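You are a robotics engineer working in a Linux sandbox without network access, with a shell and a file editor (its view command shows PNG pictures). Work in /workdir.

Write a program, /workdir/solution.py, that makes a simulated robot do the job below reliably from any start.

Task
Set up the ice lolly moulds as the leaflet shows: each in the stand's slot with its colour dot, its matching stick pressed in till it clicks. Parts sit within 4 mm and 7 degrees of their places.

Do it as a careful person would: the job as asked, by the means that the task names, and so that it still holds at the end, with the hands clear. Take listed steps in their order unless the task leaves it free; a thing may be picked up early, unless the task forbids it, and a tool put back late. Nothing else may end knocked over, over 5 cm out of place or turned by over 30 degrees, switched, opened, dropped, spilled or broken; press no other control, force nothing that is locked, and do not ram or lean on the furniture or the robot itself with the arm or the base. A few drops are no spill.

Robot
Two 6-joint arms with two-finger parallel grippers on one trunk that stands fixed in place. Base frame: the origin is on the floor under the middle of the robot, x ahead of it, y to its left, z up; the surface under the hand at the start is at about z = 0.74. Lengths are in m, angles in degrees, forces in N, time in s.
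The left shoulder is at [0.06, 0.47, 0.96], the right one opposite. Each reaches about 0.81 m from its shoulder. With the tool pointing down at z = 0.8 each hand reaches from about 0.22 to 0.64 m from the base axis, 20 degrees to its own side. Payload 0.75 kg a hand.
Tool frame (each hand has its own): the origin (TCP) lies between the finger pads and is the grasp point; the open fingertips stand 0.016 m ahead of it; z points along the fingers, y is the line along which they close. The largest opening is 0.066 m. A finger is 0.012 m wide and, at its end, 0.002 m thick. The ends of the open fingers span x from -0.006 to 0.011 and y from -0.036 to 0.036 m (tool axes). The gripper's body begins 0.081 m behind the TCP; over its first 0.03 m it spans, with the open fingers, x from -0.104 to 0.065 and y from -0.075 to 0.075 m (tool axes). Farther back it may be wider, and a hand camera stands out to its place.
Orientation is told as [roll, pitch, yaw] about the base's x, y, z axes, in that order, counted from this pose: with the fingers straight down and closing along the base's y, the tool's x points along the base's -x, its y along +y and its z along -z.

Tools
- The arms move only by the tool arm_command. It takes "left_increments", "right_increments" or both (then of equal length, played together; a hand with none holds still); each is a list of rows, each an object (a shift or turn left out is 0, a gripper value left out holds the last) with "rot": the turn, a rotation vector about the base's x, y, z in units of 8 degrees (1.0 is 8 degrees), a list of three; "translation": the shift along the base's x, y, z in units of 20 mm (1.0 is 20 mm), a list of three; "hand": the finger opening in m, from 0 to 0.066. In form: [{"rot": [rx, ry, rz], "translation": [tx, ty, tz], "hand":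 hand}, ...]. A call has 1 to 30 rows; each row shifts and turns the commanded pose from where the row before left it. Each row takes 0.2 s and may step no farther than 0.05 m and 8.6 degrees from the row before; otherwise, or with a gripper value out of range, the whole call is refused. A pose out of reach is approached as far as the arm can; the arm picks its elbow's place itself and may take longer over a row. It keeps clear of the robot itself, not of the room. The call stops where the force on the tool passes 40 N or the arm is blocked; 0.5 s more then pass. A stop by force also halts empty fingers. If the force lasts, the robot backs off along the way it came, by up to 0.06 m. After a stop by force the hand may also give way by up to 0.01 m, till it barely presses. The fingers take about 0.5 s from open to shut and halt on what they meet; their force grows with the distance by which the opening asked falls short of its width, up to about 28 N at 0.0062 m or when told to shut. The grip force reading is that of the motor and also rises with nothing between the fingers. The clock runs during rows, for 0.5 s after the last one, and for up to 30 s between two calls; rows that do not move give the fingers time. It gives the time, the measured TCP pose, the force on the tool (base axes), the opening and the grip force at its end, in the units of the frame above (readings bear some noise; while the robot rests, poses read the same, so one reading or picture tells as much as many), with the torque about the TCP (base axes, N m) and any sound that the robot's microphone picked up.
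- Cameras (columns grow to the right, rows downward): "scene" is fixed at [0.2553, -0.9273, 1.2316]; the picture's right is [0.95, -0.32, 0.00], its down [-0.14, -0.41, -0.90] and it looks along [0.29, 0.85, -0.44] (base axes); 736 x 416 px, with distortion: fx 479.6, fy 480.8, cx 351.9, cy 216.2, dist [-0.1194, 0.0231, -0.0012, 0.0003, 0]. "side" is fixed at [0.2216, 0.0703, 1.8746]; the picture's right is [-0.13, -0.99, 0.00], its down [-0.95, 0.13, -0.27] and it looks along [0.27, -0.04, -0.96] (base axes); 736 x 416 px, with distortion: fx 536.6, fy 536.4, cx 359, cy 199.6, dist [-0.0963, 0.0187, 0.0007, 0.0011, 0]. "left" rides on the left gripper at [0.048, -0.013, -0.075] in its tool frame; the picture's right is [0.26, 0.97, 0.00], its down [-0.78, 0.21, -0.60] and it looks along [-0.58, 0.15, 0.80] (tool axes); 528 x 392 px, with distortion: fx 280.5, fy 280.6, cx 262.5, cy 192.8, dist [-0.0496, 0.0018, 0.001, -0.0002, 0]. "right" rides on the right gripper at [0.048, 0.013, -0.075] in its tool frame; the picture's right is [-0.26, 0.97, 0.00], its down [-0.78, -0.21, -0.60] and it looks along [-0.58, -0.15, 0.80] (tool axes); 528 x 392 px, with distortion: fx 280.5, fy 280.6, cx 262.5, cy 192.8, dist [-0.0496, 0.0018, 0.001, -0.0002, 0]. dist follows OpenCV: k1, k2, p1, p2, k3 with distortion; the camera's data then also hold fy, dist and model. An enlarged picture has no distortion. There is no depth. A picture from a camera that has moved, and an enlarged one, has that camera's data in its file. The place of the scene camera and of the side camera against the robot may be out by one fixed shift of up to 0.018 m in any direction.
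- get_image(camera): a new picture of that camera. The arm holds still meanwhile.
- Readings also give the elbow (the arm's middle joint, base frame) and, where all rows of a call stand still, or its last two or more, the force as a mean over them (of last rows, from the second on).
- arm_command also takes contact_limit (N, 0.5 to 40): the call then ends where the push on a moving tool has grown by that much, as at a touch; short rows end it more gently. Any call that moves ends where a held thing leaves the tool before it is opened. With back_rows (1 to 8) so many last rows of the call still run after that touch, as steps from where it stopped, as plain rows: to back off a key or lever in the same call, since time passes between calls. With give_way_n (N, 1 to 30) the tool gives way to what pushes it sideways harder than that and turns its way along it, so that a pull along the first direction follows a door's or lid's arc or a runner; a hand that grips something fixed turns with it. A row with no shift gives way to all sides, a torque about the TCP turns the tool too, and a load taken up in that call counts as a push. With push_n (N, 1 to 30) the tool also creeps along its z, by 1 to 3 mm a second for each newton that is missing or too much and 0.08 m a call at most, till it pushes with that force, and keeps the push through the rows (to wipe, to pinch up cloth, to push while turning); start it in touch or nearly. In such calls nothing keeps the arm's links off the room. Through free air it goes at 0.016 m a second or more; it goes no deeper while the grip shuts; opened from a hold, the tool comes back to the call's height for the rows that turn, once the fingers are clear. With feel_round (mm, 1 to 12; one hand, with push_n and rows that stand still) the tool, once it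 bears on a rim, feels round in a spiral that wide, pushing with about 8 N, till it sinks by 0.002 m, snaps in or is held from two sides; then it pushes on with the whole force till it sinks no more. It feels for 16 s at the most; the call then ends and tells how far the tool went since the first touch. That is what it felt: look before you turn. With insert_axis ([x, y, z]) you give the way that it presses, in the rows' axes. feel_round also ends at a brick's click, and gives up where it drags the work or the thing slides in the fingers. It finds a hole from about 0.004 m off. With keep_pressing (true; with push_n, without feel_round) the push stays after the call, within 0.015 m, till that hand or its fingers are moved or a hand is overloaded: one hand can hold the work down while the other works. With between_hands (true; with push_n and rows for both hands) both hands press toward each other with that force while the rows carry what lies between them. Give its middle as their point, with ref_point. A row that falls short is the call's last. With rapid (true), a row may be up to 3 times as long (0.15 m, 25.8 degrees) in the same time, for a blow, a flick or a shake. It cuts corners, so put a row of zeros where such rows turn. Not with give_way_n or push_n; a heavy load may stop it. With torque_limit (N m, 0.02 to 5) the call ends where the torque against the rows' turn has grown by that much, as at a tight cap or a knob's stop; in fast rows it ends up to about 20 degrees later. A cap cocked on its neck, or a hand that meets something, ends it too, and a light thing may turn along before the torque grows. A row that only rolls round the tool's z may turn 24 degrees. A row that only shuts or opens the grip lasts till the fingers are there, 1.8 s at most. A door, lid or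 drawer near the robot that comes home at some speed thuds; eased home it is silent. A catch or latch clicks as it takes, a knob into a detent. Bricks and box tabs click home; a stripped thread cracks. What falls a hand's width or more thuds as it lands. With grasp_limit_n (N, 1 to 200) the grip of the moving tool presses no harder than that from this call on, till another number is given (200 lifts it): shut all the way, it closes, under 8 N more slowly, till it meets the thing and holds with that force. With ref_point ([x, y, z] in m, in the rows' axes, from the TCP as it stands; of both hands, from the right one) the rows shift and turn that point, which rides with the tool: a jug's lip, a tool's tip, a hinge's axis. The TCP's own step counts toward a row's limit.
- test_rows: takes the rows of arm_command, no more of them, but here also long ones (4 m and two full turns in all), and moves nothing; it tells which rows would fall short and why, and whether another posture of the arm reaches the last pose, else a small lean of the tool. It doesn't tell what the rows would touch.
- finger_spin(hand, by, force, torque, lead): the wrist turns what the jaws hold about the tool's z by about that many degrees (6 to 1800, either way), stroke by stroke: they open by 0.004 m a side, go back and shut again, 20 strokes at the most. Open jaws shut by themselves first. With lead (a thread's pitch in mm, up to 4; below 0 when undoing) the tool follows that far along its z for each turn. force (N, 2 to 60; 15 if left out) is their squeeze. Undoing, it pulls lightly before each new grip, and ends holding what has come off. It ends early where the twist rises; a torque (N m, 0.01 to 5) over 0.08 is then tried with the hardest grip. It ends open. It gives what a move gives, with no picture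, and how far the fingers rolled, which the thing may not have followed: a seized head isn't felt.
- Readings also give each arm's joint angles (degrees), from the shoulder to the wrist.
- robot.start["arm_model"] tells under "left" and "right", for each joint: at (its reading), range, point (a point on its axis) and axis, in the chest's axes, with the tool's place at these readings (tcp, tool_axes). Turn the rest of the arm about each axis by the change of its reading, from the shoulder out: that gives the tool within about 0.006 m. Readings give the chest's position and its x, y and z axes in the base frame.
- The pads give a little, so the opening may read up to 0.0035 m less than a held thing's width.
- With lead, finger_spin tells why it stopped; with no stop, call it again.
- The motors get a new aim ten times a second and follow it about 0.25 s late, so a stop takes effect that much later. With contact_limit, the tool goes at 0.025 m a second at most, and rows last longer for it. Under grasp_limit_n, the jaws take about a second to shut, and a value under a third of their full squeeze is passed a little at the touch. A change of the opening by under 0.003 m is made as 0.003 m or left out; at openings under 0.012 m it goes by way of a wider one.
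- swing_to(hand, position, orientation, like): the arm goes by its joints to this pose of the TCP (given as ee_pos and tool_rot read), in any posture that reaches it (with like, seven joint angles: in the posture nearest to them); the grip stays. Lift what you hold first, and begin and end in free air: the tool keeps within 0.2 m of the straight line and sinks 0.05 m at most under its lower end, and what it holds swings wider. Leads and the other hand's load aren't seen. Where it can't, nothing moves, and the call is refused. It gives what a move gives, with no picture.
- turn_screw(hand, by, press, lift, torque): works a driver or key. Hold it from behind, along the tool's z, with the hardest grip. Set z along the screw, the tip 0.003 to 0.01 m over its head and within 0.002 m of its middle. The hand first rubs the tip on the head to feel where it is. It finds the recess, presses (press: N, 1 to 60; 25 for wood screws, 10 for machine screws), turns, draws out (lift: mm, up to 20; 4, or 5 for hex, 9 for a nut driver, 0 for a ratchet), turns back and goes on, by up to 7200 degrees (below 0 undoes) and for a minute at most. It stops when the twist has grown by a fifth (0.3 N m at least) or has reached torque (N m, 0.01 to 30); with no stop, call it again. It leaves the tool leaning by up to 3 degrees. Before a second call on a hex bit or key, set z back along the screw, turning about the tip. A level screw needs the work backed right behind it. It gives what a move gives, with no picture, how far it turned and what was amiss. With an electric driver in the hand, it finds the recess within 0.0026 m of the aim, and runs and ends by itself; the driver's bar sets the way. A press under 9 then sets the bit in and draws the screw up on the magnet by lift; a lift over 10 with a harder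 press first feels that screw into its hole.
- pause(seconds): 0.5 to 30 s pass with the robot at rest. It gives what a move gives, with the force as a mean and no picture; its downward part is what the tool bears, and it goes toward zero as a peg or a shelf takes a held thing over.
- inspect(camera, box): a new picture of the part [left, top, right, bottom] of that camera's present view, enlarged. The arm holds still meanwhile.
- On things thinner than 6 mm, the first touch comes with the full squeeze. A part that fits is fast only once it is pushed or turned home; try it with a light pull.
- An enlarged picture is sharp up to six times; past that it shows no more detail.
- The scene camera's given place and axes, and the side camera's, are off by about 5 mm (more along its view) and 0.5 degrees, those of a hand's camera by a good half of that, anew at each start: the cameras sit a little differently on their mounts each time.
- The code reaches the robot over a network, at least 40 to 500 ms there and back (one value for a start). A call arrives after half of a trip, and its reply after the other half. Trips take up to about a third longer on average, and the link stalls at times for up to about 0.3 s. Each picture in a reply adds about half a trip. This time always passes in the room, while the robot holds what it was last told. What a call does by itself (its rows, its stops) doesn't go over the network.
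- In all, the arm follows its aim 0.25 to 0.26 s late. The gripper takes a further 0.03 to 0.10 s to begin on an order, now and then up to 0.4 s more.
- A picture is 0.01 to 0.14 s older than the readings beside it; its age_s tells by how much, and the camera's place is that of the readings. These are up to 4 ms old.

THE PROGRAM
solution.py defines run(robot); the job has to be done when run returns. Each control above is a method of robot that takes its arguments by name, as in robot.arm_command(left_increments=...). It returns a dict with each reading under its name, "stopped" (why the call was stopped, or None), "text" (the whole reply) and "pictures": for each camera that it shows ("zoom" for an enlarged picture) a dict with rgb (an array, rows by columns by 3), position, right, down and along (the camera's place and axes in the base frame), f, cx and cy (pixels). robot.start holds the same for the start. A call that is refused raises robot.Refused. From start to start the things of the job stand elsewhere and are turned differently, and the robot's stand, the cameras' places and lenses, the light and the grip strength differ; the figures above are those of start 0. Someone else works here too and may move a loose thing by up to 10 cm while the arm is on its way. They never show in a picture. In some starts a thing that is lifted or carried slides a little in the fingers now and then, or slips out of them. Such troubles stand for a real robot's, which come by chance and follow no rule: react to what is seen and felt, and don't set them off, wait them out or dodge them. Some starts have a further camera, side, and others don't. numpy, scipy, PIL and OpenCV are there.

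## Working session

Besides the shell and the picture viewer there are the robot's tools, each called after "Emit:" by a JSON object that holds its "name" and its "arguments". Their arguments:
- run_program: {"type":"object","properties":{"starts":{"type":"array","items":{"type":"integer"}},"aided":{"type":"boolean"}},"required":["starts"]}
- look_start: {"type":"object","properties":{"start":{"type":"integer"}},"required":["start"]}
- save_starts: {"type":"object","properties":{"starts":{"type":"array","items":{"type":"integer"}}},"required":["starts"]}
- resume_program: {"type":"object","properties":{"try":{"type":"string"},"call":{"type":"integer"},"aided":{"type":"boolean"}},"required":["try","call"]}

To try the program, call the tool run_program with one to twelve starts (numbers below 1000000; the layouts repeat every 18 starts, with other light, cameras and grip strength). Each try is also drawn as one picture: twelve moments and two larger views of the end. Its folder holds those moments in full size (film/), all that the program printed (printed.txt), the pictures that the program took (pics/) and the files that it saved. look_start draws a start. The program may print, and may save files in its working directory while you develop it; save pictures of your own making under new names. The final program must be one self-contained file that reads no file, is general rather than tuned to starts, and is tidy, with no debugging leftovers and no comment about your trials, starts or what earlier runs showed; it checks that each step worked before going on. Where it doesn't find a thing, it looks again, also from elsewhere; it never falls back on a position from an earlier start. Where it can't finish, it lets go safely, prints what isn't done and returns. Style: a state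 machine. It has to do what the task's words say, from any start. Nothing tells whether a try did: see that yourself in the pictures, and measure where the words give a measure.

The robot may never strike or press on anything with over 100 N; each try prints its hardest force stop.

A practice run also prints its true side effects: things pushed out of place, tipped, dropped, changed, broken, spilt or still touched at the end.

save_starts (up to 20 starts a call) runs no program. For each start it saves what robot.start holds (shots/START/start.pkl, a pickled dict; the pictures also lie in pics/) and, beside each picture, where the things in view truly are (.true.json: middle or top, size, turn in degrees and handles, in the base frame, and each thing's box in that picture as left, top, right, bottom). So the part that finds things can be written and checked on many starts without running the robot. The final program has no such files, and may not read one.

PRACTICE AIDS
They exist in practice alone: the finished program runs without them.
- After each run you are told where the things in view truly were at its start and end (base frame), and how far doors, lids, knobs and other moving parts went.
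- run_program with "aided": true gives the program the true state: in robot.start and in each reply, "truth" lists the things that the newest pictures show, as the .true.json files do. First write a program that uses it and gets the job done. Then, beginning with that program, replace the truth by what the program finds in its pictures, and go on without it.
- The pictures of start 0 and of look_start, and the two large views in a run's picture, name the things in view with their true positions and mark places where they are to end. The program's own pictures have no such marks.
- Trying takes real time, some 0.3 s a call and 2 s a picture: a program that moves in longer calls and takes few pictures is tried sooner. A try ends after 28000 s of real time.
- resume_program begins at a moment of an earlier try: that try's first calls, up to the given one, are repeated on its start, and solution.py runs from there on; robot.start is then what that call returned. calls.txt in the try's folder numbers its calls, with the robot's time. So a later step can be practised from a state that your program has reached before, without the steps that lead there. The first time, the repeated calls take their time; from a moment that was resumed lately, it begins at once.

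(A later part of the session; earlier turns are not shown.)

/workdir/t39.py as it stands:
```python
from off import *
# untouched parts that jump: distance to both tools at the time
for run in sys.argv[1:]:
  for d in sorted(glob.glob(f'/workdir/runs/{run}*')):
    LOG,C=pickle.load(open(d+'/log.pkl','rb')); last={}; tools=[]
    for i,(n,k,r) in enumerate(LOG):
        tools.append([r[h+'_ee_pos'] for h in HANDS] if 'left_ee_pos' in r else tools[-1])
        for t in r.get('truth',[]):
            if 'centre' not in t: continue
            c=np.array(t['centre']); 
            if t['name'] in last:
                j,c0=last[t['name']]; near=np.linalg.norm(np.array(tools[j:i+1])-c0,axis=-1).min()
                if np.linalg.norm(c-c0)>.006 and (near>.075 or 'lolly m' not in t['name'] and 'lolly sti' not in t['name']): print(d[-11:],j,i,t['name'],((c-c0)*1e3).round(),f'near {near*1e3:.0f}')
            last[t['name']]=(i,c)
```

Emit:
{"name": "run_program", "arguments": {"starts": [11,12,13,14,15,16,17], "aided": true}}

```text
start 11: the program ran to its end; ended at 1031 s after 596 calls; force stops 0; side effects: none; picture: runs/028_start11/film.png
truly, at the start (base frame, m): lolly stand middle [0.47, -0.045, 0.762], turned -91.0 degrees; red lolly mould middle [0.34, 0.273, 0.777], turned 139.0 degrees; orange lolly mould middle [0.469, 0.228, 0.785], turned 166.0 degrees; yellow lolly mould middle [0.499, 0.351, 0.785], turned 139.0 degrees; green lolly mould middle [0.78, 0.233, 0.777], turned -131.0 degrees; blue lolly mould middle [0.605, 0.112, 0.777], turned -90.0 degrees; purple lolly mould middle [0.703, 0.338, 0.777], turned 170.0 degrees; red lolly stick middle [0.36, -0.364, 0.76], turned -164.0 degrees; orange lolly stick middle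 [0.374, -0.222, 0.76], turned 16.0 degrees; yellow lolly stick middle [0.648, -0.284, 0.764], turned 66.0 degrees; green lolly stick middle [0.597, -0.482, 0.76], turned -129.0 degrees; blue lolly stick middle [0.554, -0.182, 0.76], turned 66.0 degrees; purple lolly stick middle [0.64, -0.382, 0.759], turned 179.0 degrees; square white board middle [0.536, 0.269, 0.744], turned -86.0 degrees; grey drainer middle [0.513, -0.346, 0.771], turned -91.0 degrees
truly, at the end (base frame, m): lolly stand middle [0.47, -0.045, 0.762], turned -91.0 degrees; red lolly mould middle [0.473, 0.033, 0.784], turned -91.0 degrees; orange lolly mould middle [0.468, -0.174, 0.784], turned 89.0 degrees; yellow lolly mould middle [0.471, -0.07, 0.784], turned 89.0 degrees; green lolly mould middle [0.474, 0.085, 0.784], turned -91.0 degrees; blue lolly mould middle [0.472, -0.019, 0.784], turned -91.0 degrees; purple lolly mould middle [0.469, -0.122, 0.784], turned 89.0 degrees; red lolly stick middle [0.473, 0.033, 0.817], turned -91.0 degrees; orange lolly stick middle [0.468, -0.174, 0.817], turned -91.0 degrees; yellow lolly stick middle [0.471, -0.07, 0.817], turned -91.0 degrees; green lolly stick middle [0.474, 0.085, 0.817], turned -92.0 degrees; blue lolly stick middle [0.472, -0.019, 0.817], turned 88.0 degrees; purple lolly stick middle [0.469, -0.122, 0.817], turned 89.0 degrees; grey drainer middle [0.513, -0.346, 0.771], turned -91.0 degrees; white cake box right side middle [0.368, 0.599, 0.741], turned to -0.0 degrees (shut 90.0, open 0.0); white cake box right front ear middle [0.261, 0.599, 0.741], turned to -0.0 degrees (shut 90.0, open 0.0)
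truly, parts that move: white cake box right lid wing turns from 90 (shut) to 0 (open) degrees: 0 at the start, 0 to 0 on the way, 0 at the end; white cake box right side turns from 90 (shut) to 0 (open) degrees: -0 at the start, -0 to -0 on the way, -0 at the end; white cake box right front ear turns from 90 (shut) to 0 (open) degrees: -0 at the start, -0 to -0 on the way, -0 at the end; white cake box right back ear turns from 90 (shut) to 0 (open) degrees: 0 at the start, 0 to 0 on the way, 0 at the end
#596 All six moulds and sticks are in place.
#596 END 934s gm 2/0 rm 2/0 bm 2/0 ym 2/0 pm 1/0 om 1/0 gs 2/0 rs 2/0 bs 2/0 ys 2/0 ps 1/0 os 1/0

start 12: the program ran to its end; ended at 1160 s after 486 calls; force stops 0; side effects: none; picture: runs/028_start12/film.png
truly, at the start (base frame, m): lolly stand middle [0.551, 0.01, 0.762], turned -90.0 degrees; red lolly mould middle [0.626, 0.394, 0.785], turned 108.0 degrees; orange lolly mould middle [0.429, 0.328, 0.754], turned -6.0 degrees; yellow lolly mould middle [0.533, 0.335, 0.785], turned -87.0 degrees; green lolly mould middle [0.524, 0.273, 0.785], turned -24.0 degrees; blue lolly mould middle [0.751, 0.326, 0.754], turned 170.0 degrees; purple lolly mould middle [0.593, 0.217, 0.785], turned -7.0 degrees; red lolly stick middle [0.457, -0.384, 0.76], turned -175.0 degrees; orange lolly stick middle [0.453, -0.071, 0.76], turned -34.0 degrees; yellow lolly stick middle [0.447, -0.195, 0.76], turned 50.0 degrees; green lolly stick middle [0.704, -0.128, 0.76], turned -170.0 degrees; blue lolly stick middle [0.692, -0.345, 0.768], turned -159.0 degrees; purple lolly stick middle [0.454, -0.285, 0.76], turned 137.0 degrees; grey drainer middle [0.589, -0.3, 0.771], turned -89.0 degrees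; square white board middle [0.576, 0.32, 0.744], turned -96.0 degrees
truly, at the end (base frame, m): lolly stand middle [0.551, 0.01, 0.762], turned -90.0 degrees; red lolly mould middle [0.626, 0.394, 0.785], turned 108.0 degrees; orange lolly mould middle [0.429, 0.328, 0.754], turned -6.0 degrees; yellow lolly mould middle [0.533, 0.335, 0.785], turned -87.0 degrees; green lolly mould middle [0.524, 0.273, 0.785], turned -24.0 degrees; blue lolly mould middle [0.751, 0.326, 0.754], turned 170.0 degrees; purple lolly mould middle [0.593, 0.217, 0.785], turned -7.0 degrees; red lolly stick middle [0.457, -0.384, 0.76], turned -175.0 degrees; orange lolly stick middle [0.453, -0.071, 0.76], turned -34.0 degrees; yellow lolly stick middle [0.447, -0.195, 0.76], turned 50.0 degrees; green lolly stick middle [0.704, -0.128, 0.76], turned -170.0 degrees; blue lolly stick middle [0.692, -0.345, 0.768], turned -159.0 degrees; purple lolly stick middle [0.454, -0.285, 0.76], turned 137.0 degrees; white cake box right front ear middle [0.311, 0.649, 0.741], turned to -0.0 degrees (shut 90.0, open 0.0); grey drainer middle [0.589, -0.3, 0.771], turned -89.0 degrees; square white board middle [0.576, 0.32, 0.744], turned -96.0 degrees
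truly, parts that move: white cake box right back ear turns from 90 (shut) to 0 (open) degrees: 0 at the start, 0 to 0 on the way, 0 at the end; white cake box right front ear turns from 90 (shut) to 0 (open) degrees: -0 at the start, -0 to -0 on the way, -0 at the end; white cake box right side turns from 90 (shut) to 0 (open) degrees: -0 at the start, -0 to -0 on the way, -0 at the end
no way to take it
#444 red mould, choose: there is no way to take it
#445 red mould, choose: there is no way to take it
#446 yellow mould, choose: there is no way to take it
#447 yellow mould, choose: there is no way to take it
#448 yellow mould, choose: there is no way to take it
#449 orange mould, choose: there is no way to take it
#450 orange mould, choose: there is no way to take it
#451 orange mould, choose: there is no way to take it
#452 red mould, choose: there is no way to take it
#453 red mould, choose: there is no way to take it
#454 red mould, choose: there is no way to take it
#455 yellow mould, choose: there is no way to take it
#456 yellow mould, choose: there is no way to take it
#457 yellow mould, choose: there is no way to take it
#458 orange mould, choose: there is no way to take it
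#459 orange mould, choose: there is no way to take it
#460 orange mould, choose: there is no way to take it
#461 red mould, choose: there is no way to take it
#462 yellow mould, choose: there is no way to take it
#463 orange mould, choose: there is no way to take it
#464 green mould, choose: there is no way to take it
#465 green mould, choose: there is no way to take it
#466 green mould, choose: there is no way to take it
#467 blue mould, choose: there is no way to take it
#468 blue mould, choose: there is no way to take it
#469 blue mould, choose: there is no way to take it
#470 purple mould, choose: there is no way to take it
#471 purple mould, choose: there is no way to take it
#472 purple mould, choose: there is no way to take it
#473 green mould, choose: there is no way to take it
#474 green mould, choose: there is no way to take it
#475 green mould, choose: there is no way to take it
#476 blue mould, choose: there is no way to take it
#477 blue mould, choose: there is no way to take it
#478 blue mould, choose: there is no way to take it
#479 purple mould, choose: there is no way to take it
#480 purple mould, choose: there is no way to take it
#481 purple mould, choose: there is no way to take it
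#482 green mould, choose: there is no way to take it
#483 blue mould, choose: there is no way to take it
#484 purple mould, choose: there is no way to take it
#486 Not done: green mould, red mould, blue mould, yellow mould, purple mould, orange mould, green stick, red stick, blue stick, yellow stick, purple stick, orange stick
#486 END 1081s gm 290/0 rm 265/0 bm 443/87 ym 248/0 pm 340/0 om 318/87 gs 198/109 rs 535/109 bs 315/109 ys 307/109 ps 200/109 os 156/109

start 13: the program ran to its end; ended at 992 s after 556 calls; force stops 0; side effects: none; picture: runs/028_start13/film.png
truly, at the start (base frame, m): lolly stand middle [0.474, 0.049, 0.762], turned -95.0 degrees; red lolly mould middle [0.36, 0.436, 0.754], turned 9.0 degrees; orange lolly mould middle [0.699, 0.437, 0.777], turned 10.0 degrees; yellow lolly mould middle [0.51, 0.252, 0.785], turned -90.0 degrees; green lolly mould middle [0.605, 0.254, 0.785], turned 112.0 degrees; blue lolly mould middle [0.553, 0.541, 0.777], turned 29.0 degrees; purple lolly mould middle [0.445, 0.286, 0.785], turned -141.0 degrees; red lolly stick middle [0.648, -0.361, 0.76], turned 50.0 degrees; orange lolly stick middle [0.644, -0.235, 0.759], turned -24.0 degrees; yellow lolly stick middle [0.413, -0.382, 0.759], turned 112.0 degrees; green lolly stick middle [0.377, -0.252, 0.76], turned 126.0 degrees; blue lolly stick middle [0.615, 0.036, 0.76], turned -15.0 degrees; purple lolly stick middle [0.579, -0.073, 0.76], turned 115.0 degrees; grey drainer middle [0.51, -0.259, 0.771], turned -94.0 degrees; square white board middle [0.534, 0.356, 0.744], turned -93.0 degrees; folded orange t-shirt middle [0.451, -0.53, 0.771], turned -93.0 degrees
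truly, at the end (base frame, m): lolly stand middle [0.474, 0.049, 0.762], turned -95.0 degrees; red lolly mould middle [0.481, 0.126, 0.784], turned 84.0 degrees; orange lolly mould middle [0.463, -0.081, 0.784], turned -95.0 degrees; yellow lolly mould middle [0.472, 0.022, 0.784], turned 85.0 degrees; green lolly mould middle [0.486, 0.177, 0.784], turned 85.0 degrees; blue lolly mould middle [0.477, 0.074, 0.784], turned -95.0 degrees; purple lolly mould middle [0.466, -0.03, 0.784], turned -95.0 degrees; red lolly stick middle [0.481, 0.126, 0.817], turned -96.0 degrees; orange lolly stick middle [0.463, -0.081, 0.817], turned 85.0 degrees; yellow lolly stick middle [0.472, 0.022, 0.817], turned -95.0 degrees; green lolly stick middle [0.486, 0.177, 0.817], turned -96.0 degrees; blue lolly stick middle [0.477, 0.074, 0.817], turned -95.0 degrees; purple lolly stick middle [0.466, -0.03, 0.817], turned 85.0 degrees; folded orange t-shirt middle [0.451, -0.53, 0.771], turned -93.0 degrees; folded grey t-shirt middle [0.461, -0.53, 0.75], turned -95.0 degrees; grey drainer middle [0.51, -0.259, 0.771], turned -94.0 degrees
truly, parts that move: white cake box right side turns from 90 (shut) to 0 (open) degrees: -0 at the start, -0 to -0 on the way, -0 at the end; white cake box right back ear turns from 90 (shut) to 0 (open) degrees: 0 at the start, 0 to 0 on the way, 0 at the end; white cake box right lid wing turns from 90 (shut) to 0 (open) degrees: 0 at the start, 0 to 0 on the way, 0 at the end
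#556 All six moulds and sticks are in place.
#556 END 907s gm 2/0 rm 1/0 bm 1/0 ym 1/0 pm 2/0 om 1/0 gs 2/0 rs 1/0 bs 1/0 ys 1/0 ps 2/0 os 1/0

start 14: the program ran to its end; ended at 1058 s after 600 calls; force stops 0; side effects: none; picture: runs/028_start14/film.png
truly, at the start (base frame, m): lolly stand middle [0.47, 0.104, 0.762], turned -89.0 degrees; red lolly mould middle [0.496, 0.537, 0.777], turned -108.0 degrees; orange lolly mould middle [0.598, 0.251, 0.777], turned 135.0 degrees; yellow lolly mould middle [0.627, 0.569, 0.777], turned -70.0 degrees; green lolly mould middle [0.645, 0.491, 0.785], turned -25.0 degrees; blue lolly mould middle [0.375, 0.516, 0.754], turned -6.0 degrees; purple lolly mould middle [0.473, 0.363, 0.785], turned 178.0 degrees; red lolly stick middle [0.547, -0.353, 0.759], turned 145.0 degrees; orange lolly stick middle [0.365, -0.001, 0.76], turned 153.0 degrees; yellow lolly stick middle [0.434, -0.294, 0.768], turned -71.0 degrees; green lolly stick middle [0.678, -0.235, 0.76], turned -39.0 degrees; blue lolly stick middle [0.596, 0.009, 0.76], turned -137.0 degrees; purple lolly stick middle [0.616, -0.368, 0.76], turned -97.0 degrees; grey drainer middle [0.54, -0.213, 0.771], turned -93.0 degrees; square white board middle [0.545, 0.4, 0.744], turned -90.0 degrees
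truly, at the end (base frame, m): lolly stand middle [0.47, 0.104, 0.762], turned -89.0 degrees; red lolly mould middle [0.469, 0.181, 0.784], turned 91.0 degrees; orange lolly mould middle [0.473, -0.026, 0.784], turned 91.0 degrees; yellow lolly mould middle [0.471, 0.078, 0.784], turned -89.0 degrees; green lolly mould middle [0.468, 0.233, 0.784], turned -89.0 degrees; blue lolly mould middle [0.47, 0.13, 0.784], turned 91.0 degrees; purple lolly mould middle [0.472, 0.025, 0.784], turned 91.0 degrees; red lolly stick middle [0.469, 0.181, 0.817], turned 91.0 degrees; orange lolly stick middle [0.473, -0.026, 0.817], turned -90.0 degrees; yellow lolly stick middle [0.471, 0.078, 0.817], turned -88.0 degrees; green lolly stick middle [0.468, 0.233, 0.817], turned -89.0 degrees; blue lolly stick middle [0.47, 0.13, 0.817], turned 91.0 degrees; purple lolly stick middle [0.472, 0.025, 0.817], turned 91.0 degrees; folded orange t-shirt middle [0.487, -0.485, 0.771], turned -91.0 degrees; folded grey t-shirt middle [0.498, -0.484, 0.75], turned -94.0 degrees; square white board middle [0.545, 0.4, 0.744], turned -90.0 degrees
truly, parts that move: white cake box right lid wing turns from 90 (shut) to 0 (open) degrees: 0 at the start, 0 to 0 on the way, 0 at the end; white cake box right back ear turns from 90 (shut) to 0 (open) degrees: 0 at the start, 0 to 0 on the way, 0 at the end; white cake box right side turns from 90 (shut) to 0 (open) degrees: -0 at the start, -0 to -0 on the way, -0 at the end; white cake box right front ear turns from 90 (shut) to 0 (open) degrees: -0 at the start, -0 to -0 on the way, -0 at the end
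#600 All six moulds and sticks are in place.
#600 END 943s gm 1/0 rm 1/0 bm 0/0 ym 1/0 pm 1/0 om 1/0 gs 1/0 rs 1/0 bs 1/0 ys 1/0 ps 1/0 os 1/0

start 15: the program ran to its end; ended at 1105 s after 575 calls; force stops 0; side effects: none; picture: runs/028_start15/film.png
truly, at the start (base frame, m): lolly stand middle [0.478, 0.106, 0.762], turned -92.0 degrees; red lolly mould middle [0.403, 0.495, 0.777], turned -49.0 degrees; orange lolly mould middle [0.615, 0.474, 0.785], turned -176.0 degrees; yellow lolly mould middle [0.357, 0.323, 0.777], turned -139.0 degrees; green lolly mould middle [0.734, 0.552, 0.777], turned -133.0 degrees; blue lolly mould middle [0.476, 0.323, 0.785], turned 100.0 degrees; purple lolly mould middle [0.534, 0.502, 0.785], turned -160.0 degrees; red lolly stick middle [0.392, -0.176, 0.76], turned 95.0 degrees; orange lolly stick middle [0.673, -0.303, 0.759], turned -156.0 degrees; yellow lolly stick middle [0.413, -0.314, 0.76], turned 96.0 degrees; green lolly stick middle [0.68, -0.182, 0.76], turned -8.0 degrees; blue lolly stick middle [0.612, 0.124, 0.76], turned 37.0 degrees; purple lolly stick middle [0.523, -0.351, 0.77], turned -177.0 degrees; grey drainer middle [0.537, -0.201, 0.771], turned -93.0 degrees
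truly, at the end (base frame, m): lolly stand middle [0.478, 0.106, 0.762], turned -92.0 degrees; red lolly mould middle [0.482, 0.183, 0.784], turned -92.0 degrees; orange lolly mould middle [0.472, -0.023, 0.784], turned 88.0 degrees; yellow lolly mould middle [0.477, 0.08, 0.784], turned -92.0 degrees; green lolly mould middle [0.484, 0.235, 0.784], turned 88.0 degrees; blue lolly mould middle [0.48, 0.131, 0.784], turned 88.0 degrees; purple lolly mould middle [0.475, 0.028, 0.784], turned 88.0 degrees; red lolly stick middle [0.482, 0.183, 0.817], turned -92.0 degrees; orange lolly stick middle [0.472, -0.023, 0.817], turned -93.0 degrees; yellow lolly stick middle [0.477, 0.08, 0.817], turned 87.0 degrees; green lolly stick middle [0.484, 0.235, 0.817], turned -92.0 degrees; blue lolly stick middle [0.48, 0.131, 0.817], turned -92.0 degrees; purple lolly stick middle [0.475, 0.028, 0.817], turned -92.0 degrees; folded orange t-shirt middle [0.505, -0.475, 0.771], turned -89.0 degrees; folded grey t-shirt middle [0.515, -0.471, 0.75], turned -91.0 degrees; square white board middle [0.545, 0.4, 0.744], turned -90.0 degrees
truly, parts that move: white cake box right lid wing turns from 90 (shut) to 0 (open) degrees: 0 at the start, 0 to 0 on the way, 0 at the end; white cake box right back ear turns from 90 (shut) to 0 (open) degrees: 0 at the start, 0 to 0 on the way, 0 at the end; white cake box lid flap turns from 90 (shut) to 0 (open) degrees: 0 at the start, 0 to 0 on the way, 0 at the end; white cake box right side turns from 90 (shut) to 0 (open) degrees: -0 at the start, -0 to -0 on the way, -0 at the end
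#408 purple stick, approach: it does not lie as expected
#575 All six moulds and sticks are in place.
#575 END 985s gm 2/0 rm 2/0 bm 1/0 ym 0/0 pm 0/0 om 2/0 gs 2/0 rs 2/0 bs 2/0 ys 1/0 ps 1/0 os 2/0

start 16: the program ran to its end; ended at 1245 s after 738 calls; force stops 0; side effects: none; picture: runs/028_start16/film.png
truly, at the start (base frame, m): lolly stand middle [0.483, -0.042, 0.762], turned -90.0 degrees; red lolly mould middle [0.549, 0.184, 0.785], turned -55.0 degrees; orange lolly mould middle [0.413, 0.175, 0.777], turned 156.0 degrees; yellow lolly mould middle [0.303, 0.157, 0.777], turned 111.0 degrees; green lolly mould middle [0.378, 0.378, 0.777], turned -99.0 degrees; blue lolly mould middle [0.492, 0.255, 0.785], turned 97.0 degrees; purple lolly mould middle [0.716, 0.344, 0.777], turned -150.0 degrees; red lolly stick middle [0.68, -0.459, 0.76], turned 12.0 degrees; orange lolly stick middle [0.377, -0.157, 0.76], turned 167.0 degrees; yellow lolly stick middle [0.677, -0.352, 0.76], turned -36.0 degrees; green lolly stick middle [0.491, -0.5, 0.76], turned 160.0 degrees; blue lolly stick middle [0.398, -0.427, 0.76], turned -152.0 degrees; purple lolly stick middle [0.415, -0.313, 0.759], turned 14.0 degrees; grey drainer middle [0.545, -0.35, 0.771], turned -90.0 degrees
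truly, at the end (base frame, m): lolly stand middle [0.485, -0.043, 0.762], turned -90.0 degrees; red lolly mould middle [0.485, 0.036, 0.784], turned -90.0 degrees; orange lolly mould middle [0.486, -0.172, 0.784], turned 90.0 degrees; yellow lolly mould middle [0.486, -0.068, 0.784], turned 90.0 degrees; green lolly mould middle [0.485, 0.087, 0.784], turned -89.0 degrees; blue lolly mould middle [0.486, -0.018, 0.784], turned 90.0 degrees; purple lolly mould middle [0.486, -0.121, 0.784], turned 90.0 degrees; red lolly stick middle [0.485, 0.036, 0.817], turned -89.0 degrees; orange lolly stick middle [0.486, -0.172, 0.817], turned 90.0 degrees; yellow lolly stick middle [0.486, -0.068, 0.817], turned -90.0 degrees; green lolly stick middle [0.485, 0.087, 0.817], turned -88.0 degrees; blue lolly stick middle [0.486, -0.018, 0.817], turned -90.0 degrees; purple lolly stick middle [0.486, -0.121, 0.817], turned -90.0 degrees; grey drainer middle [0.545, -0.35, 0.771], turned -90.0 degrees; white cake box right side middle [0.368, 0.599, 0.741], turned to -0.0 degrees (shut 90.0, open 0.0); white cake box right front ear middle [0.261, 0.6, 0.741], turned to -0.0 degrees (shut 90.0, open 0.0)
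truly, parts that move: white cake box right lid wing turns from 90 (shut) to 0 (open) degrees: 0 at the start, 0 to 0 on the way, 0 at the end; white cake box right back ear turns from 90 (shut) to 0 (open) degrees: 0 at the start, 0 to 0 on the way, 0 at the end; white cake box right side turns from 90 (shut) to 0 (open) degrees: -0 at the start, -0 to -0 on the way, -0 at the end; white cake box right front ear turns from 90 (shut) to 0 (open) degrees: -0 at the start, -0 to -0 on the way, -0 at the end
#348 red stick, grasp: stopped in row 5 (right hand): the held thing left the tool; the commanded pose is now the measured one
#738 All six moulds and sticks are in place.
#738 END 1104s gm 0/0 rm 1/0 bm 1/0 ym 1/0 pm 1/0 om 1/0 gs 0/0 rs 1/0 bs 1/0 ys 1/0 ps 1/0 os 1/0

start 17: the program ran to its end; ended at 1013 s after 572 calls; force stops 0; side effects: none; picture: runs/028_start17/film.png
truly, at the start (base frame, m): lolly stand middle [0.502, 0.105, 0.762], turned -96.0 degrees; red lolly mould middle [0.378, 0.306, 0.777], turned 180.0 degrees; orange lolly mould middle [0.462, 0.326, 0.785], turned -123.0 degrees; yellow lolly mould middle [0.511, 0.469, 0.785], turned 67.0 degrees; green lolly mould middle [0.665, 0.555, 0.777], turned 48.0 degrees; blue lolly mould middle [0.651, 0.353, 0.785], turned -81.0 degrees; purple lolly mould middle [0.309, 0.38, 0.777], turned 66.0 degrees; red lolly stick middle [0.41, -0.257, 0.768], turned -10.0 degrees; orange lolly stick middle [0.602, -0.193, 0.768], turned 102.0 degrees; yellow lolly stick middle [0.486, -0.334, 0.76], turned -177.0 degrees; green lolly stick middle [0.369, -0.144, 0.76], turned 87.0 degrees; blue lolly stick middle [0.397, 0.006, 0.76], turned -91.0 degrees; purple lolly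 stick middle [0.593, 0.053, 0.76], turned -1.0 degrees; grey drainer middle [0.51, -0.195, 0.771], turned -89.0 degrees; square white board middle [0.545, 0.4, 0.744], turned -90.0 degrees; lolly leaflet middle [0.779, 0.079, 0.873], turned -87.0 degrees
truly, at the end (base frame, m): lolly stand middle [0.502, 0.105, 0.762], turned -96.0 degrees; red lolly mould middle [0.51, 0.182, 0.784], turned 84.0 degrees; orange lolly mould middle [0.488, -0.025, 0.784], turned -96.0 degrees; yellow lolly mould middle [0.499, 0.079, 0.784], turned -96.0 degrees; green lolly mould middle [0.516, 0.234, 0.784], turned 84.0 degrees; blue lolly mould middle [0.505, 0.13, 0.784], turned -96.0 degrees; purple lolly mould middle [0.493, 0.027, 0.784], turned 84.0 degrees; red lolly stick middle [0.51, 0.182, 0.817], turned -97.0 degrees; orange lolly stick middle [0.488, -0.025, 0.817], turned 84.0 degrees; yellow lolly stick middle [0.499, 0.079, 0.817], turned 83.0 degrees; green lolly stick middle [0.516, 0.234, 0.817], turned -96.0 degrees; blue lolly stick middle [0.505, 0.13, 0.817], turned -97.0 degrees; purple lolly stick middle [0.493, 0.027, 0.817], turned 85.0 degrees; folded orange t-shirt middle [0.474, -0.47, 0.771], turned -88.0 degrees; folded grey t-shirt middle [0.484, -0.465, 0.75], turned -91.0 degrees; grey drainer middle [0.488, -0.219, 0.771], turned -94.0 degrees
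truly, parts that move: white cake box right lid wing turns from 90 (shut) to 0 (open) degrees: 0 at the start, 0 to 0 on the way, 0 at the end; white cake box right back ear turns from 90 (shut) to 0 (open) degrees: 0 at the start, 0 to 0 on the way, 0 at the end; white cake box lid flap turns from 90 (shut) to 0 (open) degrees: 0 at the start, 0 to 0 on the way, 0 at the end
#467 orange stick, grasp: the fingers have not got it
#470 orange stick, approach: it does not lie as expected
#572 All six moulds and sticks are in place.
#572 END 908s gm 1/0 rm 1/0 bm 1/0 ym 0/0 pm 1/0 om 1/0 gs 1/0 rs 1/0 bs 1/0 ys 1/0 ps 1/0 os 1/0
```

```bash
cd /workdir && head -c 2500 runs/028_start12/trace.txt; echo; head -20 runs/028_start12/printed.txt; python t39.py 028_start17 028_start16 | cut -c1-220 | head -30
```

```text
[0 0s] survey
job, survey: the stand's dots are not to be seen
[42 42s] recover
[43 43s] survey
job, survey: the stand's dots are not to be seen
[85 85s] recover
[86 86s] survey
job, survey: the stand's dots are not to be seen
[124 122s] recover
[125 123s] survey
job, survey: the stand's dots are not to be seen
[163 160s] recover
[164 161s] survey
   errands [] stand [810, -41, 784] 0 -89 drainer [584, -304, 802] 0 -2
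[200 276s] choose
[200 276s] search
     study green stick [793.  75. 801.] True [704, -133, 760] 108 9 true [704, -128, 760] 109 -170 # 238
[238 354s] choose after green stick [704, -133, 760] 108 9 true [704, -128, 760] 109 -170
[238 354s] search
     study yellow stick [823.  39. 769.] False None true [447, -195, 760] 109 50 # 276
     study yellow stick [777. -19. 803.] False None true [447, -195, 760] 109 50 # 283
     study yellow stick [ 441. -210.  765.] False None true [447, -195, 760] 109 50 # 290
     study yellow stick [ 811. -149.  765.] False None true [447, -195, 760] 109 50 # 297
     study yellow stick [ 584. -304.  762.] False None true [447, -195, 760] 109 50 # 304
yellow stick, search: it is not to be seen
[304 497s] recover
[305 500s] choose after yellow stick None true [447, -195, 760] 109 50
[305 500s] search
     study yellow stick [820. -11. 770.] True [824, -68, 766] 75 -168 true [447, -195, 760] 109 50 # 341
[341 564s] choose after yellow stick [824, -68, 766] 75 -168 true [447, -195, 760] 109 50
[341 564s] search
     study purple stick [791.  -9. 802.] False None true [454, -285, 760] 109 137 # 379
     study purple stick [ 418. -289.  765.] False None true [454, -285, 760] 109 137 # 386
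     study purple stick [ 803. -142.  765.] False None true [454, -285, 760] 109 137 # 392
     study purple stick [ 586. -304.  762.] True [452, -287, 763] 111 -55 true [454, -285, 760] 109 137 # 398
[398 684s] choose after purple stick [452, -287, 763] 111 -55 true [454, -285, 760] 109 137
[398 684s] search
     study orange stick [814.  -6. 774.] False None true [453, -71, 760] 109 -34 # 436
     study orange stick [459. -80. 765.] True [447, -78, 752] 110 153 true [453, -71, 760] 109 -34 # 443
[443 774s] choose after orange stick [447, -78, 752] 110 153 true [453, -71, 760] 109 -34
red mould, choose: there is no way to take it
[443 779s] recover
[444 785s] choose after red mould [631, 391, 783] 1 108 true [626, 394, 785] 0 108
red mould, choose: there is no way to take it
[444 790s] recover
[445 792s] choose after red mould [6
#42 job, survey: the stand's dots are not to be seen
#85 job, survey: the stand's dots are not to be seen
#124 job, survey: the stand's dots are not to be seen
#163 job, survey: the stand's dots are not to be seen
#304 yellow stick, search: it is not to be seen
#443 red mould, choose: there is no way to take it
#444 red mould, choose: there is no way to take it
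#445 red mould, choose: there is no way to take it
#446 yellow mould, choose: there is no way to take it
#447 yellow mould, choose: there is no way to take it
#448 yellow mould, choose: there is no way to take it
#449 orange mould, choose: there is no way to take it
#450 orange mould, choose: there is no way to take it
#451 orange mould, choose: there is no way to take it
#452 red mould, choose: there is no way to take it
#453 red mould, choose: there is no way to take it
#454 red mould, choose: there is no way to take it
#455 yellow mould, choose: there is no way to take it
#456 yellow mould, choose: there is no way to take it
#457 yellow mould, choose: there is no way to take it
028_start17 466 467 grey drainer [13.  2.  0.] near 114
028_start17 468 469 grey drainer [-41. -27.   0.] near 103
```

View /workdir/runs/028_start12/film.png

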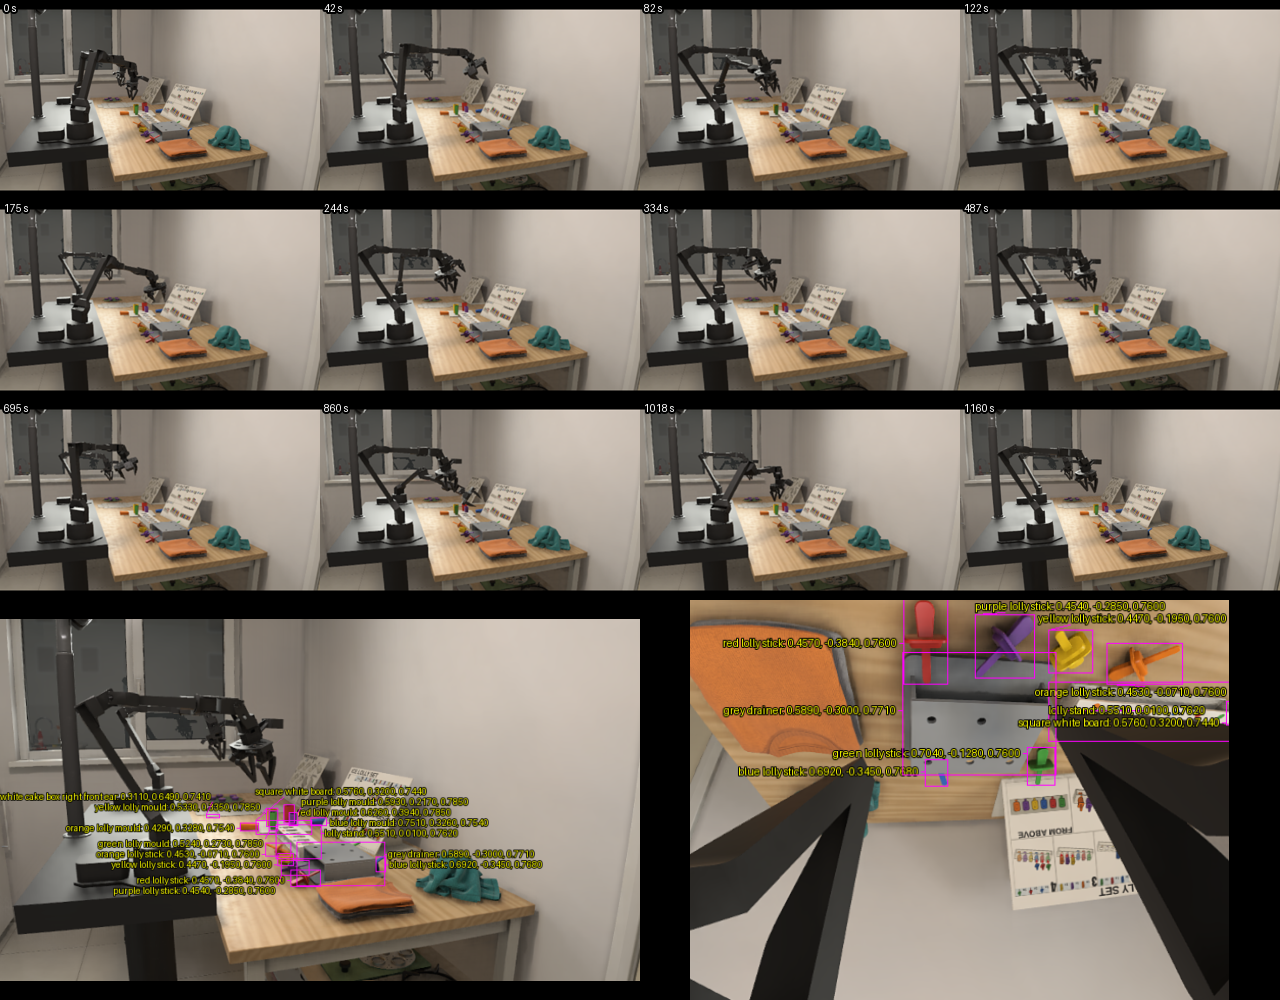

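```bash
cd /workdir && cat parts/65_finding.py
```

```text
# ---------------------------------------------------------------- finding things

CELL = 0.002
GRID = np.stack(np.meshgrid(np.arange(0.16, 0.90, CELL), np.arange(-0.72, 0.76, CELL), indexing="ij"), -1)
DRAINER_TOP = TABLE + 0.062
DRAINER_HOLES = np.array([(x, y) for x in (-0.0475, 0.0475) for y in (-0.072, 0, 0.072)])


def overhead(shot, image, height):
    """The image as seen on the level grid at that height, and where it can be trusted."""
    points = np.dstack([GRID, np.full(GRID.shape[:2], height)])
    pixels, steep = shot.project(points), unit(shot.T[:3, 3] - points)[..., 2] > 0.55
    return sample(image.astype(np.float32), pixels), shot.shows(points) & steep & (
        sample(grown(shot.blind, 2).astype(np.float32), pixels) < 0.5)


def pooled(layers):
    """Mean of (values, trusted) layers; 0 where none is trusted."""
    return sum(values * trusted for values, trusted in layers) / np.maximum(sum(trusted for _, trusted in layers), 1)


def best_placing(score, points, weights, yaws, allowed):
    """The level pose at which the weighted points collect the most from the score grid: (sum, place, yaw)."""
    score, best = score.astype(np.float32), (-np.inf, None, None)
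    size = int(np.linalg.norm(points, axis=1).max() / CELL) + 2
    for yaw in yaws:
        kernel = np.zeros((2 * size + 1,) * 2, np.float32)
        cells = np.round(points @ about(2, yaw)[:2, :2].T / CELL).astype(int) + size
        np.add.at(kernel, tuple(cells.T), weights)
        sums = np.where(allowed, cv2.filter2D(score, -1, kernel, borderType=cv2.BORDER_CONSTANT), -np.inf)
        cell = np.unravel_index(sums.argmax(), sums.shape)
        best = max(best, (sums[cell], GRID[cell], yaw), key=lambda found: found[0])
    return best


def find_drainer(shots):
    """Pose of the drainer's top from its six holes."""
    radius = np.linalg.norm(np.mgrid[-7:8, -7:8], axis=0) * CELL
    hole, around = [(mask / mask.sum()).astype(np.float32) for mask in (radius < 0.0058, np.abs(radius - 0.011) < 0.0022)]
    layers = []
    for shot in shots:
        light, trusted = overhead(shot, np.log(shot.rgb.mean(2) + 0.03), DRAINER_TOP)
        palest = np.where(np.abs(shot.hue - 220) < 40, 0.38, shot.wood_saturation - 0.17)
        grey = overhead(shot, shot.saturation < palest, DRAINER_TOP)[0] * trusted
        level = cv2.filter2D(light, -1, around)
        rough = np.sqrt(np.maximum(cv2.filter2D(light ** 2, -1, around) - level ** 2, 0))
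        contrast = level - cv2.filter2D(light, -1, hole)
        plain = cv2.filter2D(grey, -1, around)
        layers.append((np.clip(contrast - 3 * rough, 0, 1) ** 0.5 * (plain > 0.85), plain > 0.85))
    score, everywhere = pooled(layers), np.ones(GRID.shape[:2], bool)
    _, _, yaw = best_placing(cv2.dilate(score, np.ones((2, 2))), DRAINER_HOLES, 1, range(-90, 90, 3), everywhere)
    total, place, yaw = best_placing(score, DRAINER_HOLES, 1, np.arange(yaw - 3, yaw + 3.1, 0.5), everywhere)
    return pose(about(2, yaw), (*place, DRAINER_TOP)) if total > 1.2 else None


def find_leaflet(shots, stand):
    """Pose of the middle of the leaflet's foot: the long edge behind the stand where wood gives way to paper."""
    paper = pooled([overhead(shot, 1 - 2 * ramp(shot.saturation, shot.wood_saturation - 0.14, 0.1), TABLE)
                    for shot in shots])
    points = np.stack(np.meshgrid(np.arange(-0.012, 0.013, 0.004), np.arange(-0.24, 0.241, 0.004)), -1).reshape(-1, 2)
    points = points[np.abs(points[:, 0]) > 0.001]
    weights = np.where((points[:, 0] > 0) & (np.abs(points[:, 1]) < 0.21), 1, -1) / len(points)
    behind = (GRID[..., 0] > stand[0, 3] + 0.09) & (np.abs(GRID[..., 1] - stand[1, 3]) < 0.25)
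    total, place, yaw = best_placing(paper, points, weights, np.arange(-15, 16, 1.5), behind)
    return pose(about(2, yaw), (*place, TABLE)) if total > 0.4 else None


def find_heaps(shots):
    """Boxes round big coloured things such as folded clothes."""
    def vivid(shot):
        return (shot.saturation > shot.wood_saturation + 0.17) | (
            (np.abs(wrapped(shot.hue - 30)) > 30) & (shot.saturation > 0.35))

    mask = pooled([overhead(shot, vivid(shot), TABLE + 0.04) for shot in shots]) > 0.5
    mask = ~grown(~grown(mask, 2), 20)
    heaps = []
    for contour in cv2.findContours(grown(mask, 18).astype(np.uint8), cv2.RETR_EXTERNAL, cv2.CHAIN_APPROX_NONE)[0]:
        centre, size, yaw = cv2.minAreaRect((GRID[contour[:, 0, 1], contour[:, 0, 0]] / MM).astype(np.float32))
        heaps.append(box(pose(about(2, yaw), (*np.array(centre) * MM, TABLE)), (0, 0, 21), (*np.array(size) / 2 + 4, 21)))
    return heaps


def box_corners(T, half):
    return apply(T, np.array(list(itertools.product((-1, 1), repeat=3))) * half)


def cover_for(shot, world, colour):
    """Where a part of that colour could lie hidden: behind fingers, other parts, the stand or the drainer."""
    tops = world.drainer_boxes()[:3] + [box(world.stand, (0, 0, -2), (164, 42, 2))]
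    return hiding(shot, colour) | shot.silhouette([box_corners(*top) for top in tops])


def rest_prior(kind, T, loose=1):
    """How far a part at rest may be from this pose."""
    if kind == "mould":
        return belief((25, 25, 5), (1.5 * loose, 1.5 * loose, 25))
    return belief((25, 25, 6), (6 * loose, 8 * loose, 25), about(2, heading(T[:, 2])))


USUAL_TURNS = [(kind, about(2, yaw) @ R) for kind in RESTS for R in RESTS[kind].values()
               for yaw in range(0, 180 if abs(R[2, 2]) > 0.99 else 360, 15)]
ODD_TURNS = [(kind, about(2, yaw) @ about(1, tilt) @ about(2, roll)) for kind in RESTS for yaw in range(0, 360, 20)
             for tilt in (20, 45, 65, 90, 115, 140) for roll in range(0, 180, 45)]


def sifted(shot, world, colour):
    """A copy of the shot in which the leaflet's drawings and cloth of that colour are not taken for parts."""
    alike = np.zeros_like(shot.alike)
    if world.leaflet is not None:
        alike |= shot.silhouette([box_corners(*box(world.leaflet @ pose(about(1, 27)), (0, 0, 150), (0, 210, 130)))])
    for heap in world.heaps:
        cloth = shot.silhouette([box_corners(*heap)])
        alike |= cloth & (7 * shot.tint(colour)[cloth].sum() > (cloth & ~shot.blind).sum())
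    return shot.allowing_for(alike)


def patches_of(shots, colour, each=3):
    """Patches of that colour that could be a loose part, the plainest few for each place: (shot, pixel)."""
    found = []
    for shot in shots:
        _, _, stats, centres = cv2.connectedComponentsWithStats(grown(shot.own(colour) > 0.5, 1).astype(np.uint8))
        for pixels, centre in zip(stats[1:, 4], centres[1:]):
            place = shot.on_level(centre, TABLE + 0.025)
            area = pixels * (shot.local(place)[2] / shot.focal[0] / MM) ** 2
            if 200 < area < 40000 and pixels > 60 and 0.1 < place[0] < 0.88 and abs(place[1]) < 0.75:
                found.append((pixels * in_sight(shot, place + circle(0.04)).mean() ** 6, place, shot, centre))
    chosen = []
    for patch in sorted(found, key=lambda patch: -patch[0]):
        if sum(np.linalg.norm(patch[1] - other[1]) < 0.04 for other in chosen) < each:
            chosen.append(patch)
    return [patch[2:] for patch in chosen]


def floors_at(shot, pixel, world):
    """Heights of the surfaces on which a part seen at that pixel could lie."""
    floors = [TABLE + 0.003]
    moulds = [part_boxes("mould", part.T)[0] for part in world.parts.values() if part.seated and part.kind == "mould"]
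    for T, half in world.drainer_boxes()[:1] + world.heaps + [world.stand_box(), BENCH_TOP] + moulds:
        top = T[2, 3] + half[2]
        if (np.abs(apply(inverse(T), shot.on_level(pixel[None], top + 0.02)))[0, :2] < half[:2] + 0.01).all():
            floors.append(top)
    return np.unique(np.round(floors, 3))


def guesses_at(shot, pixel, proof, floor, turns, count):
    """For each kind, the poses on that floor whose outlines best fit the colour round the pixel: (kind, pose)."""
    per_metre = shot.focal[0] / shot.local(shot.on_level(pixel, floor + 0.025))[2]
    zoom, half, slack = min(1.0, 400 / per_metre), 30, 18
    warp = np.array([[zoom, 0, half + slack - zoom * pixel[0]], [0, zoom, half + slack - zoom * pixel[1]]])
    window = cv2.warpAffine(cv2.GaussianBlur(proof, (0, 0), 0.4 / zoom), warp, (2 * (half + slack) + 1,) * 2,
                            borderValue=-0.05)
    found = []
    for kind, R in turns:
        height = floor + (0.002 if kind == "stick" and R[2, 2] > 0.99 else -lowest(kind, pose(R)))
        T = pose(R, shot.on_level(pixel, height))
        shape = draw(np.zeros((2 * half + 1,) * 2, np.uint8),
                     [(shot.project(apply(T, solid)) - pixel) * zoom + half for solid in SOLIDS[kind]])
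        _, total, _, at = cv2.minMaxLoc(cv2.matchTemplate(window, shape.astype(np.float32), cv2.TM_CCORR))
        found.append((total, kind, pose(R, shot.on_level(pixel + (np.array(at) - slack) / zoom, height))))
    found.sort(key=lambda guess: -guess[0])
    return [(kind, T) for kind in RESTS
            for T in unlike([T for total, sort, T in found if sort == kind and total > 0][:12 * count], 99, 30)[:count]]


def like(T, reference):
    """T, or T after a half turn about its own axis, whichever is nearer to the reference."""
    return min(T @ HALF_TURN, key=lambda option: apart(option, reference)[1])


def mismatch(T, reference):
    return apart(like(T, reference), reference)


def unlike(poses, distance, angle):
    """The poses without those that are within this distance (mm) and angle (degrees) of an earlier one."""
    kept = []
    for T in poses:
        if all(np.greater(mismatch(T, other), (distance, angle)).any() for other in kept):
            kept.append(T)
    return kept


@dataclass
class Sighting:
    kind: str
    T: np.ndarray
    gain: float = 0.0
    quality: float = 0.0


def likelihood(kind, T):
    """1 for a part that lies as parts usually do, less for any other attitude."""
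    ups = np.array([R[2] for R in RESTS[kind].values()])
    cosine = (np.abs(ups[:, :2]) @ np.abs(T[2, :2]) + ups[:, 2] * T[2, 2]).max()
    return 1 - 0.25 * ramp(np.arccos(min(cosine, 1)) / DEG, 15, 15)


def weigh(views, colour, guess, loose):
    """Fit a resting part in every view (shot, cover) of it; pool the poses and see how much colour is explained."""
    slack, prior = np.diag([2.0] * 3 + [1.0] * 3) ** 2, rest_prior(guess.kind, guess.T, loose)
    information, pull, gain, quality = prior, np.zeros(6), 0.0, 0.0
    for shot, cover in views:
        fit = part_fit(shot, guess.kind, colour, guess.T, belief([4] * 3, [5] * 3) + prior, (6, 4, 3, 2), cover)
        gain += fit.gain
        if fit.score > 0.6:
            weight = fit.information @ np.linalg.inv(np.eye(6) + slack @ fit.information)
            information, pull = information + weight, pull + weight @ difference(fit.T, guess.T)
            quality = max(quality, fit.score * min(fit.length / 120, 1))
    T = nudged(guess.T, np.linalg.solve(information, pull))
    return Sighting(guess.kind, T, likelihood(guess.kind, T) * gain / max(len(views), 1), quality)


def sightings(shots, world, colour, thorough=False):
    """The poses in which parts of that colour may be lying, judged by all the shots, the likeliest first."""
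    shots = [sifted(shot, world, colour) for shot in shots]
    covers = {shot: cover_for(shot, world, colour) for shot in shots}
    turns, count, loose = (USUAL_TURNS + ODD_TURNS, 6, 3) if thorough else (USUAL_TURNS, 3, 1)
    guesses = []
    for shot, pixel in patches_of(shots, colour):
        proof = evidence(shot, colour, covers[shot])
        for floor in floors_at(shot, pixel, world):
            for kind, T in guesses_at(shot, pixel, proof, floor, turns, count):
                fit = part_fit(shot, kind, colour, T, rest_prior(kind, T, loose), (8, 5, 3, 2), covers[shot])
                if fit.score > 0.55 and all(kind != other.kind or np.greater(mismatch(fit.T, other.T), (8, 15)).any()
                                            for other in guesses):
                    guesses.append(Sighting(kind, fit.T))

    def views_of(T):
        showing = [shot for shot in shots if shot.shows(T[:3, 3], 0)]
        return [(shot, covers[shot]) for shot in sorted(showing, key=lambda s: apart(s.T, T)[0])[:5]]

    for keep in (None, 8):
        guesses = sorted((weigh(views_of(guess.T), colour, guess, loose) for guess in guesses[:keep]),
                         key=lambda guess: -guess.gain * guess.quality)
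        best = [guess for k, guess in enumerate(guesses) if guess.gain > 0 and guess.quality > 0.4 and sum(
            other.kind == guess.kind and apart(other.T, guess.T)[0] < 40 for other in guesses[:k]) < 2]
        guesses = best
    return guesses


def find_pair(shots, world, colour):
    """The mould and the stick of that colour that together explain the most: {kind: pose}."""
    found = [guess for guess in sightings(shots, world, colour) if guess.quality > 0.65]
    pairs = [pair for pair in itertools.combinations(found, 2)
             if pair[0].kind != pair[1].kind and apart(pair[0].T, pair[1].T)[0] > 30]
    best = max(pairs, key=lambda pair: sum(guess.gain * guess.quality for guess in pair), default=found[:1])
    return {guess.kind: guess.T for guess in best}


def stand_from(row, order):
    """The pose of the stand from a row of its dots."""
    places, dots = np.array([place for _, place in row]), DOTS[[order.index(colour) for colour, _ in row]]
    R = about(2, heading(places[-1] - places[0]))
    return pose(R, places.mean(0) - R @ dots.mean(0))
```

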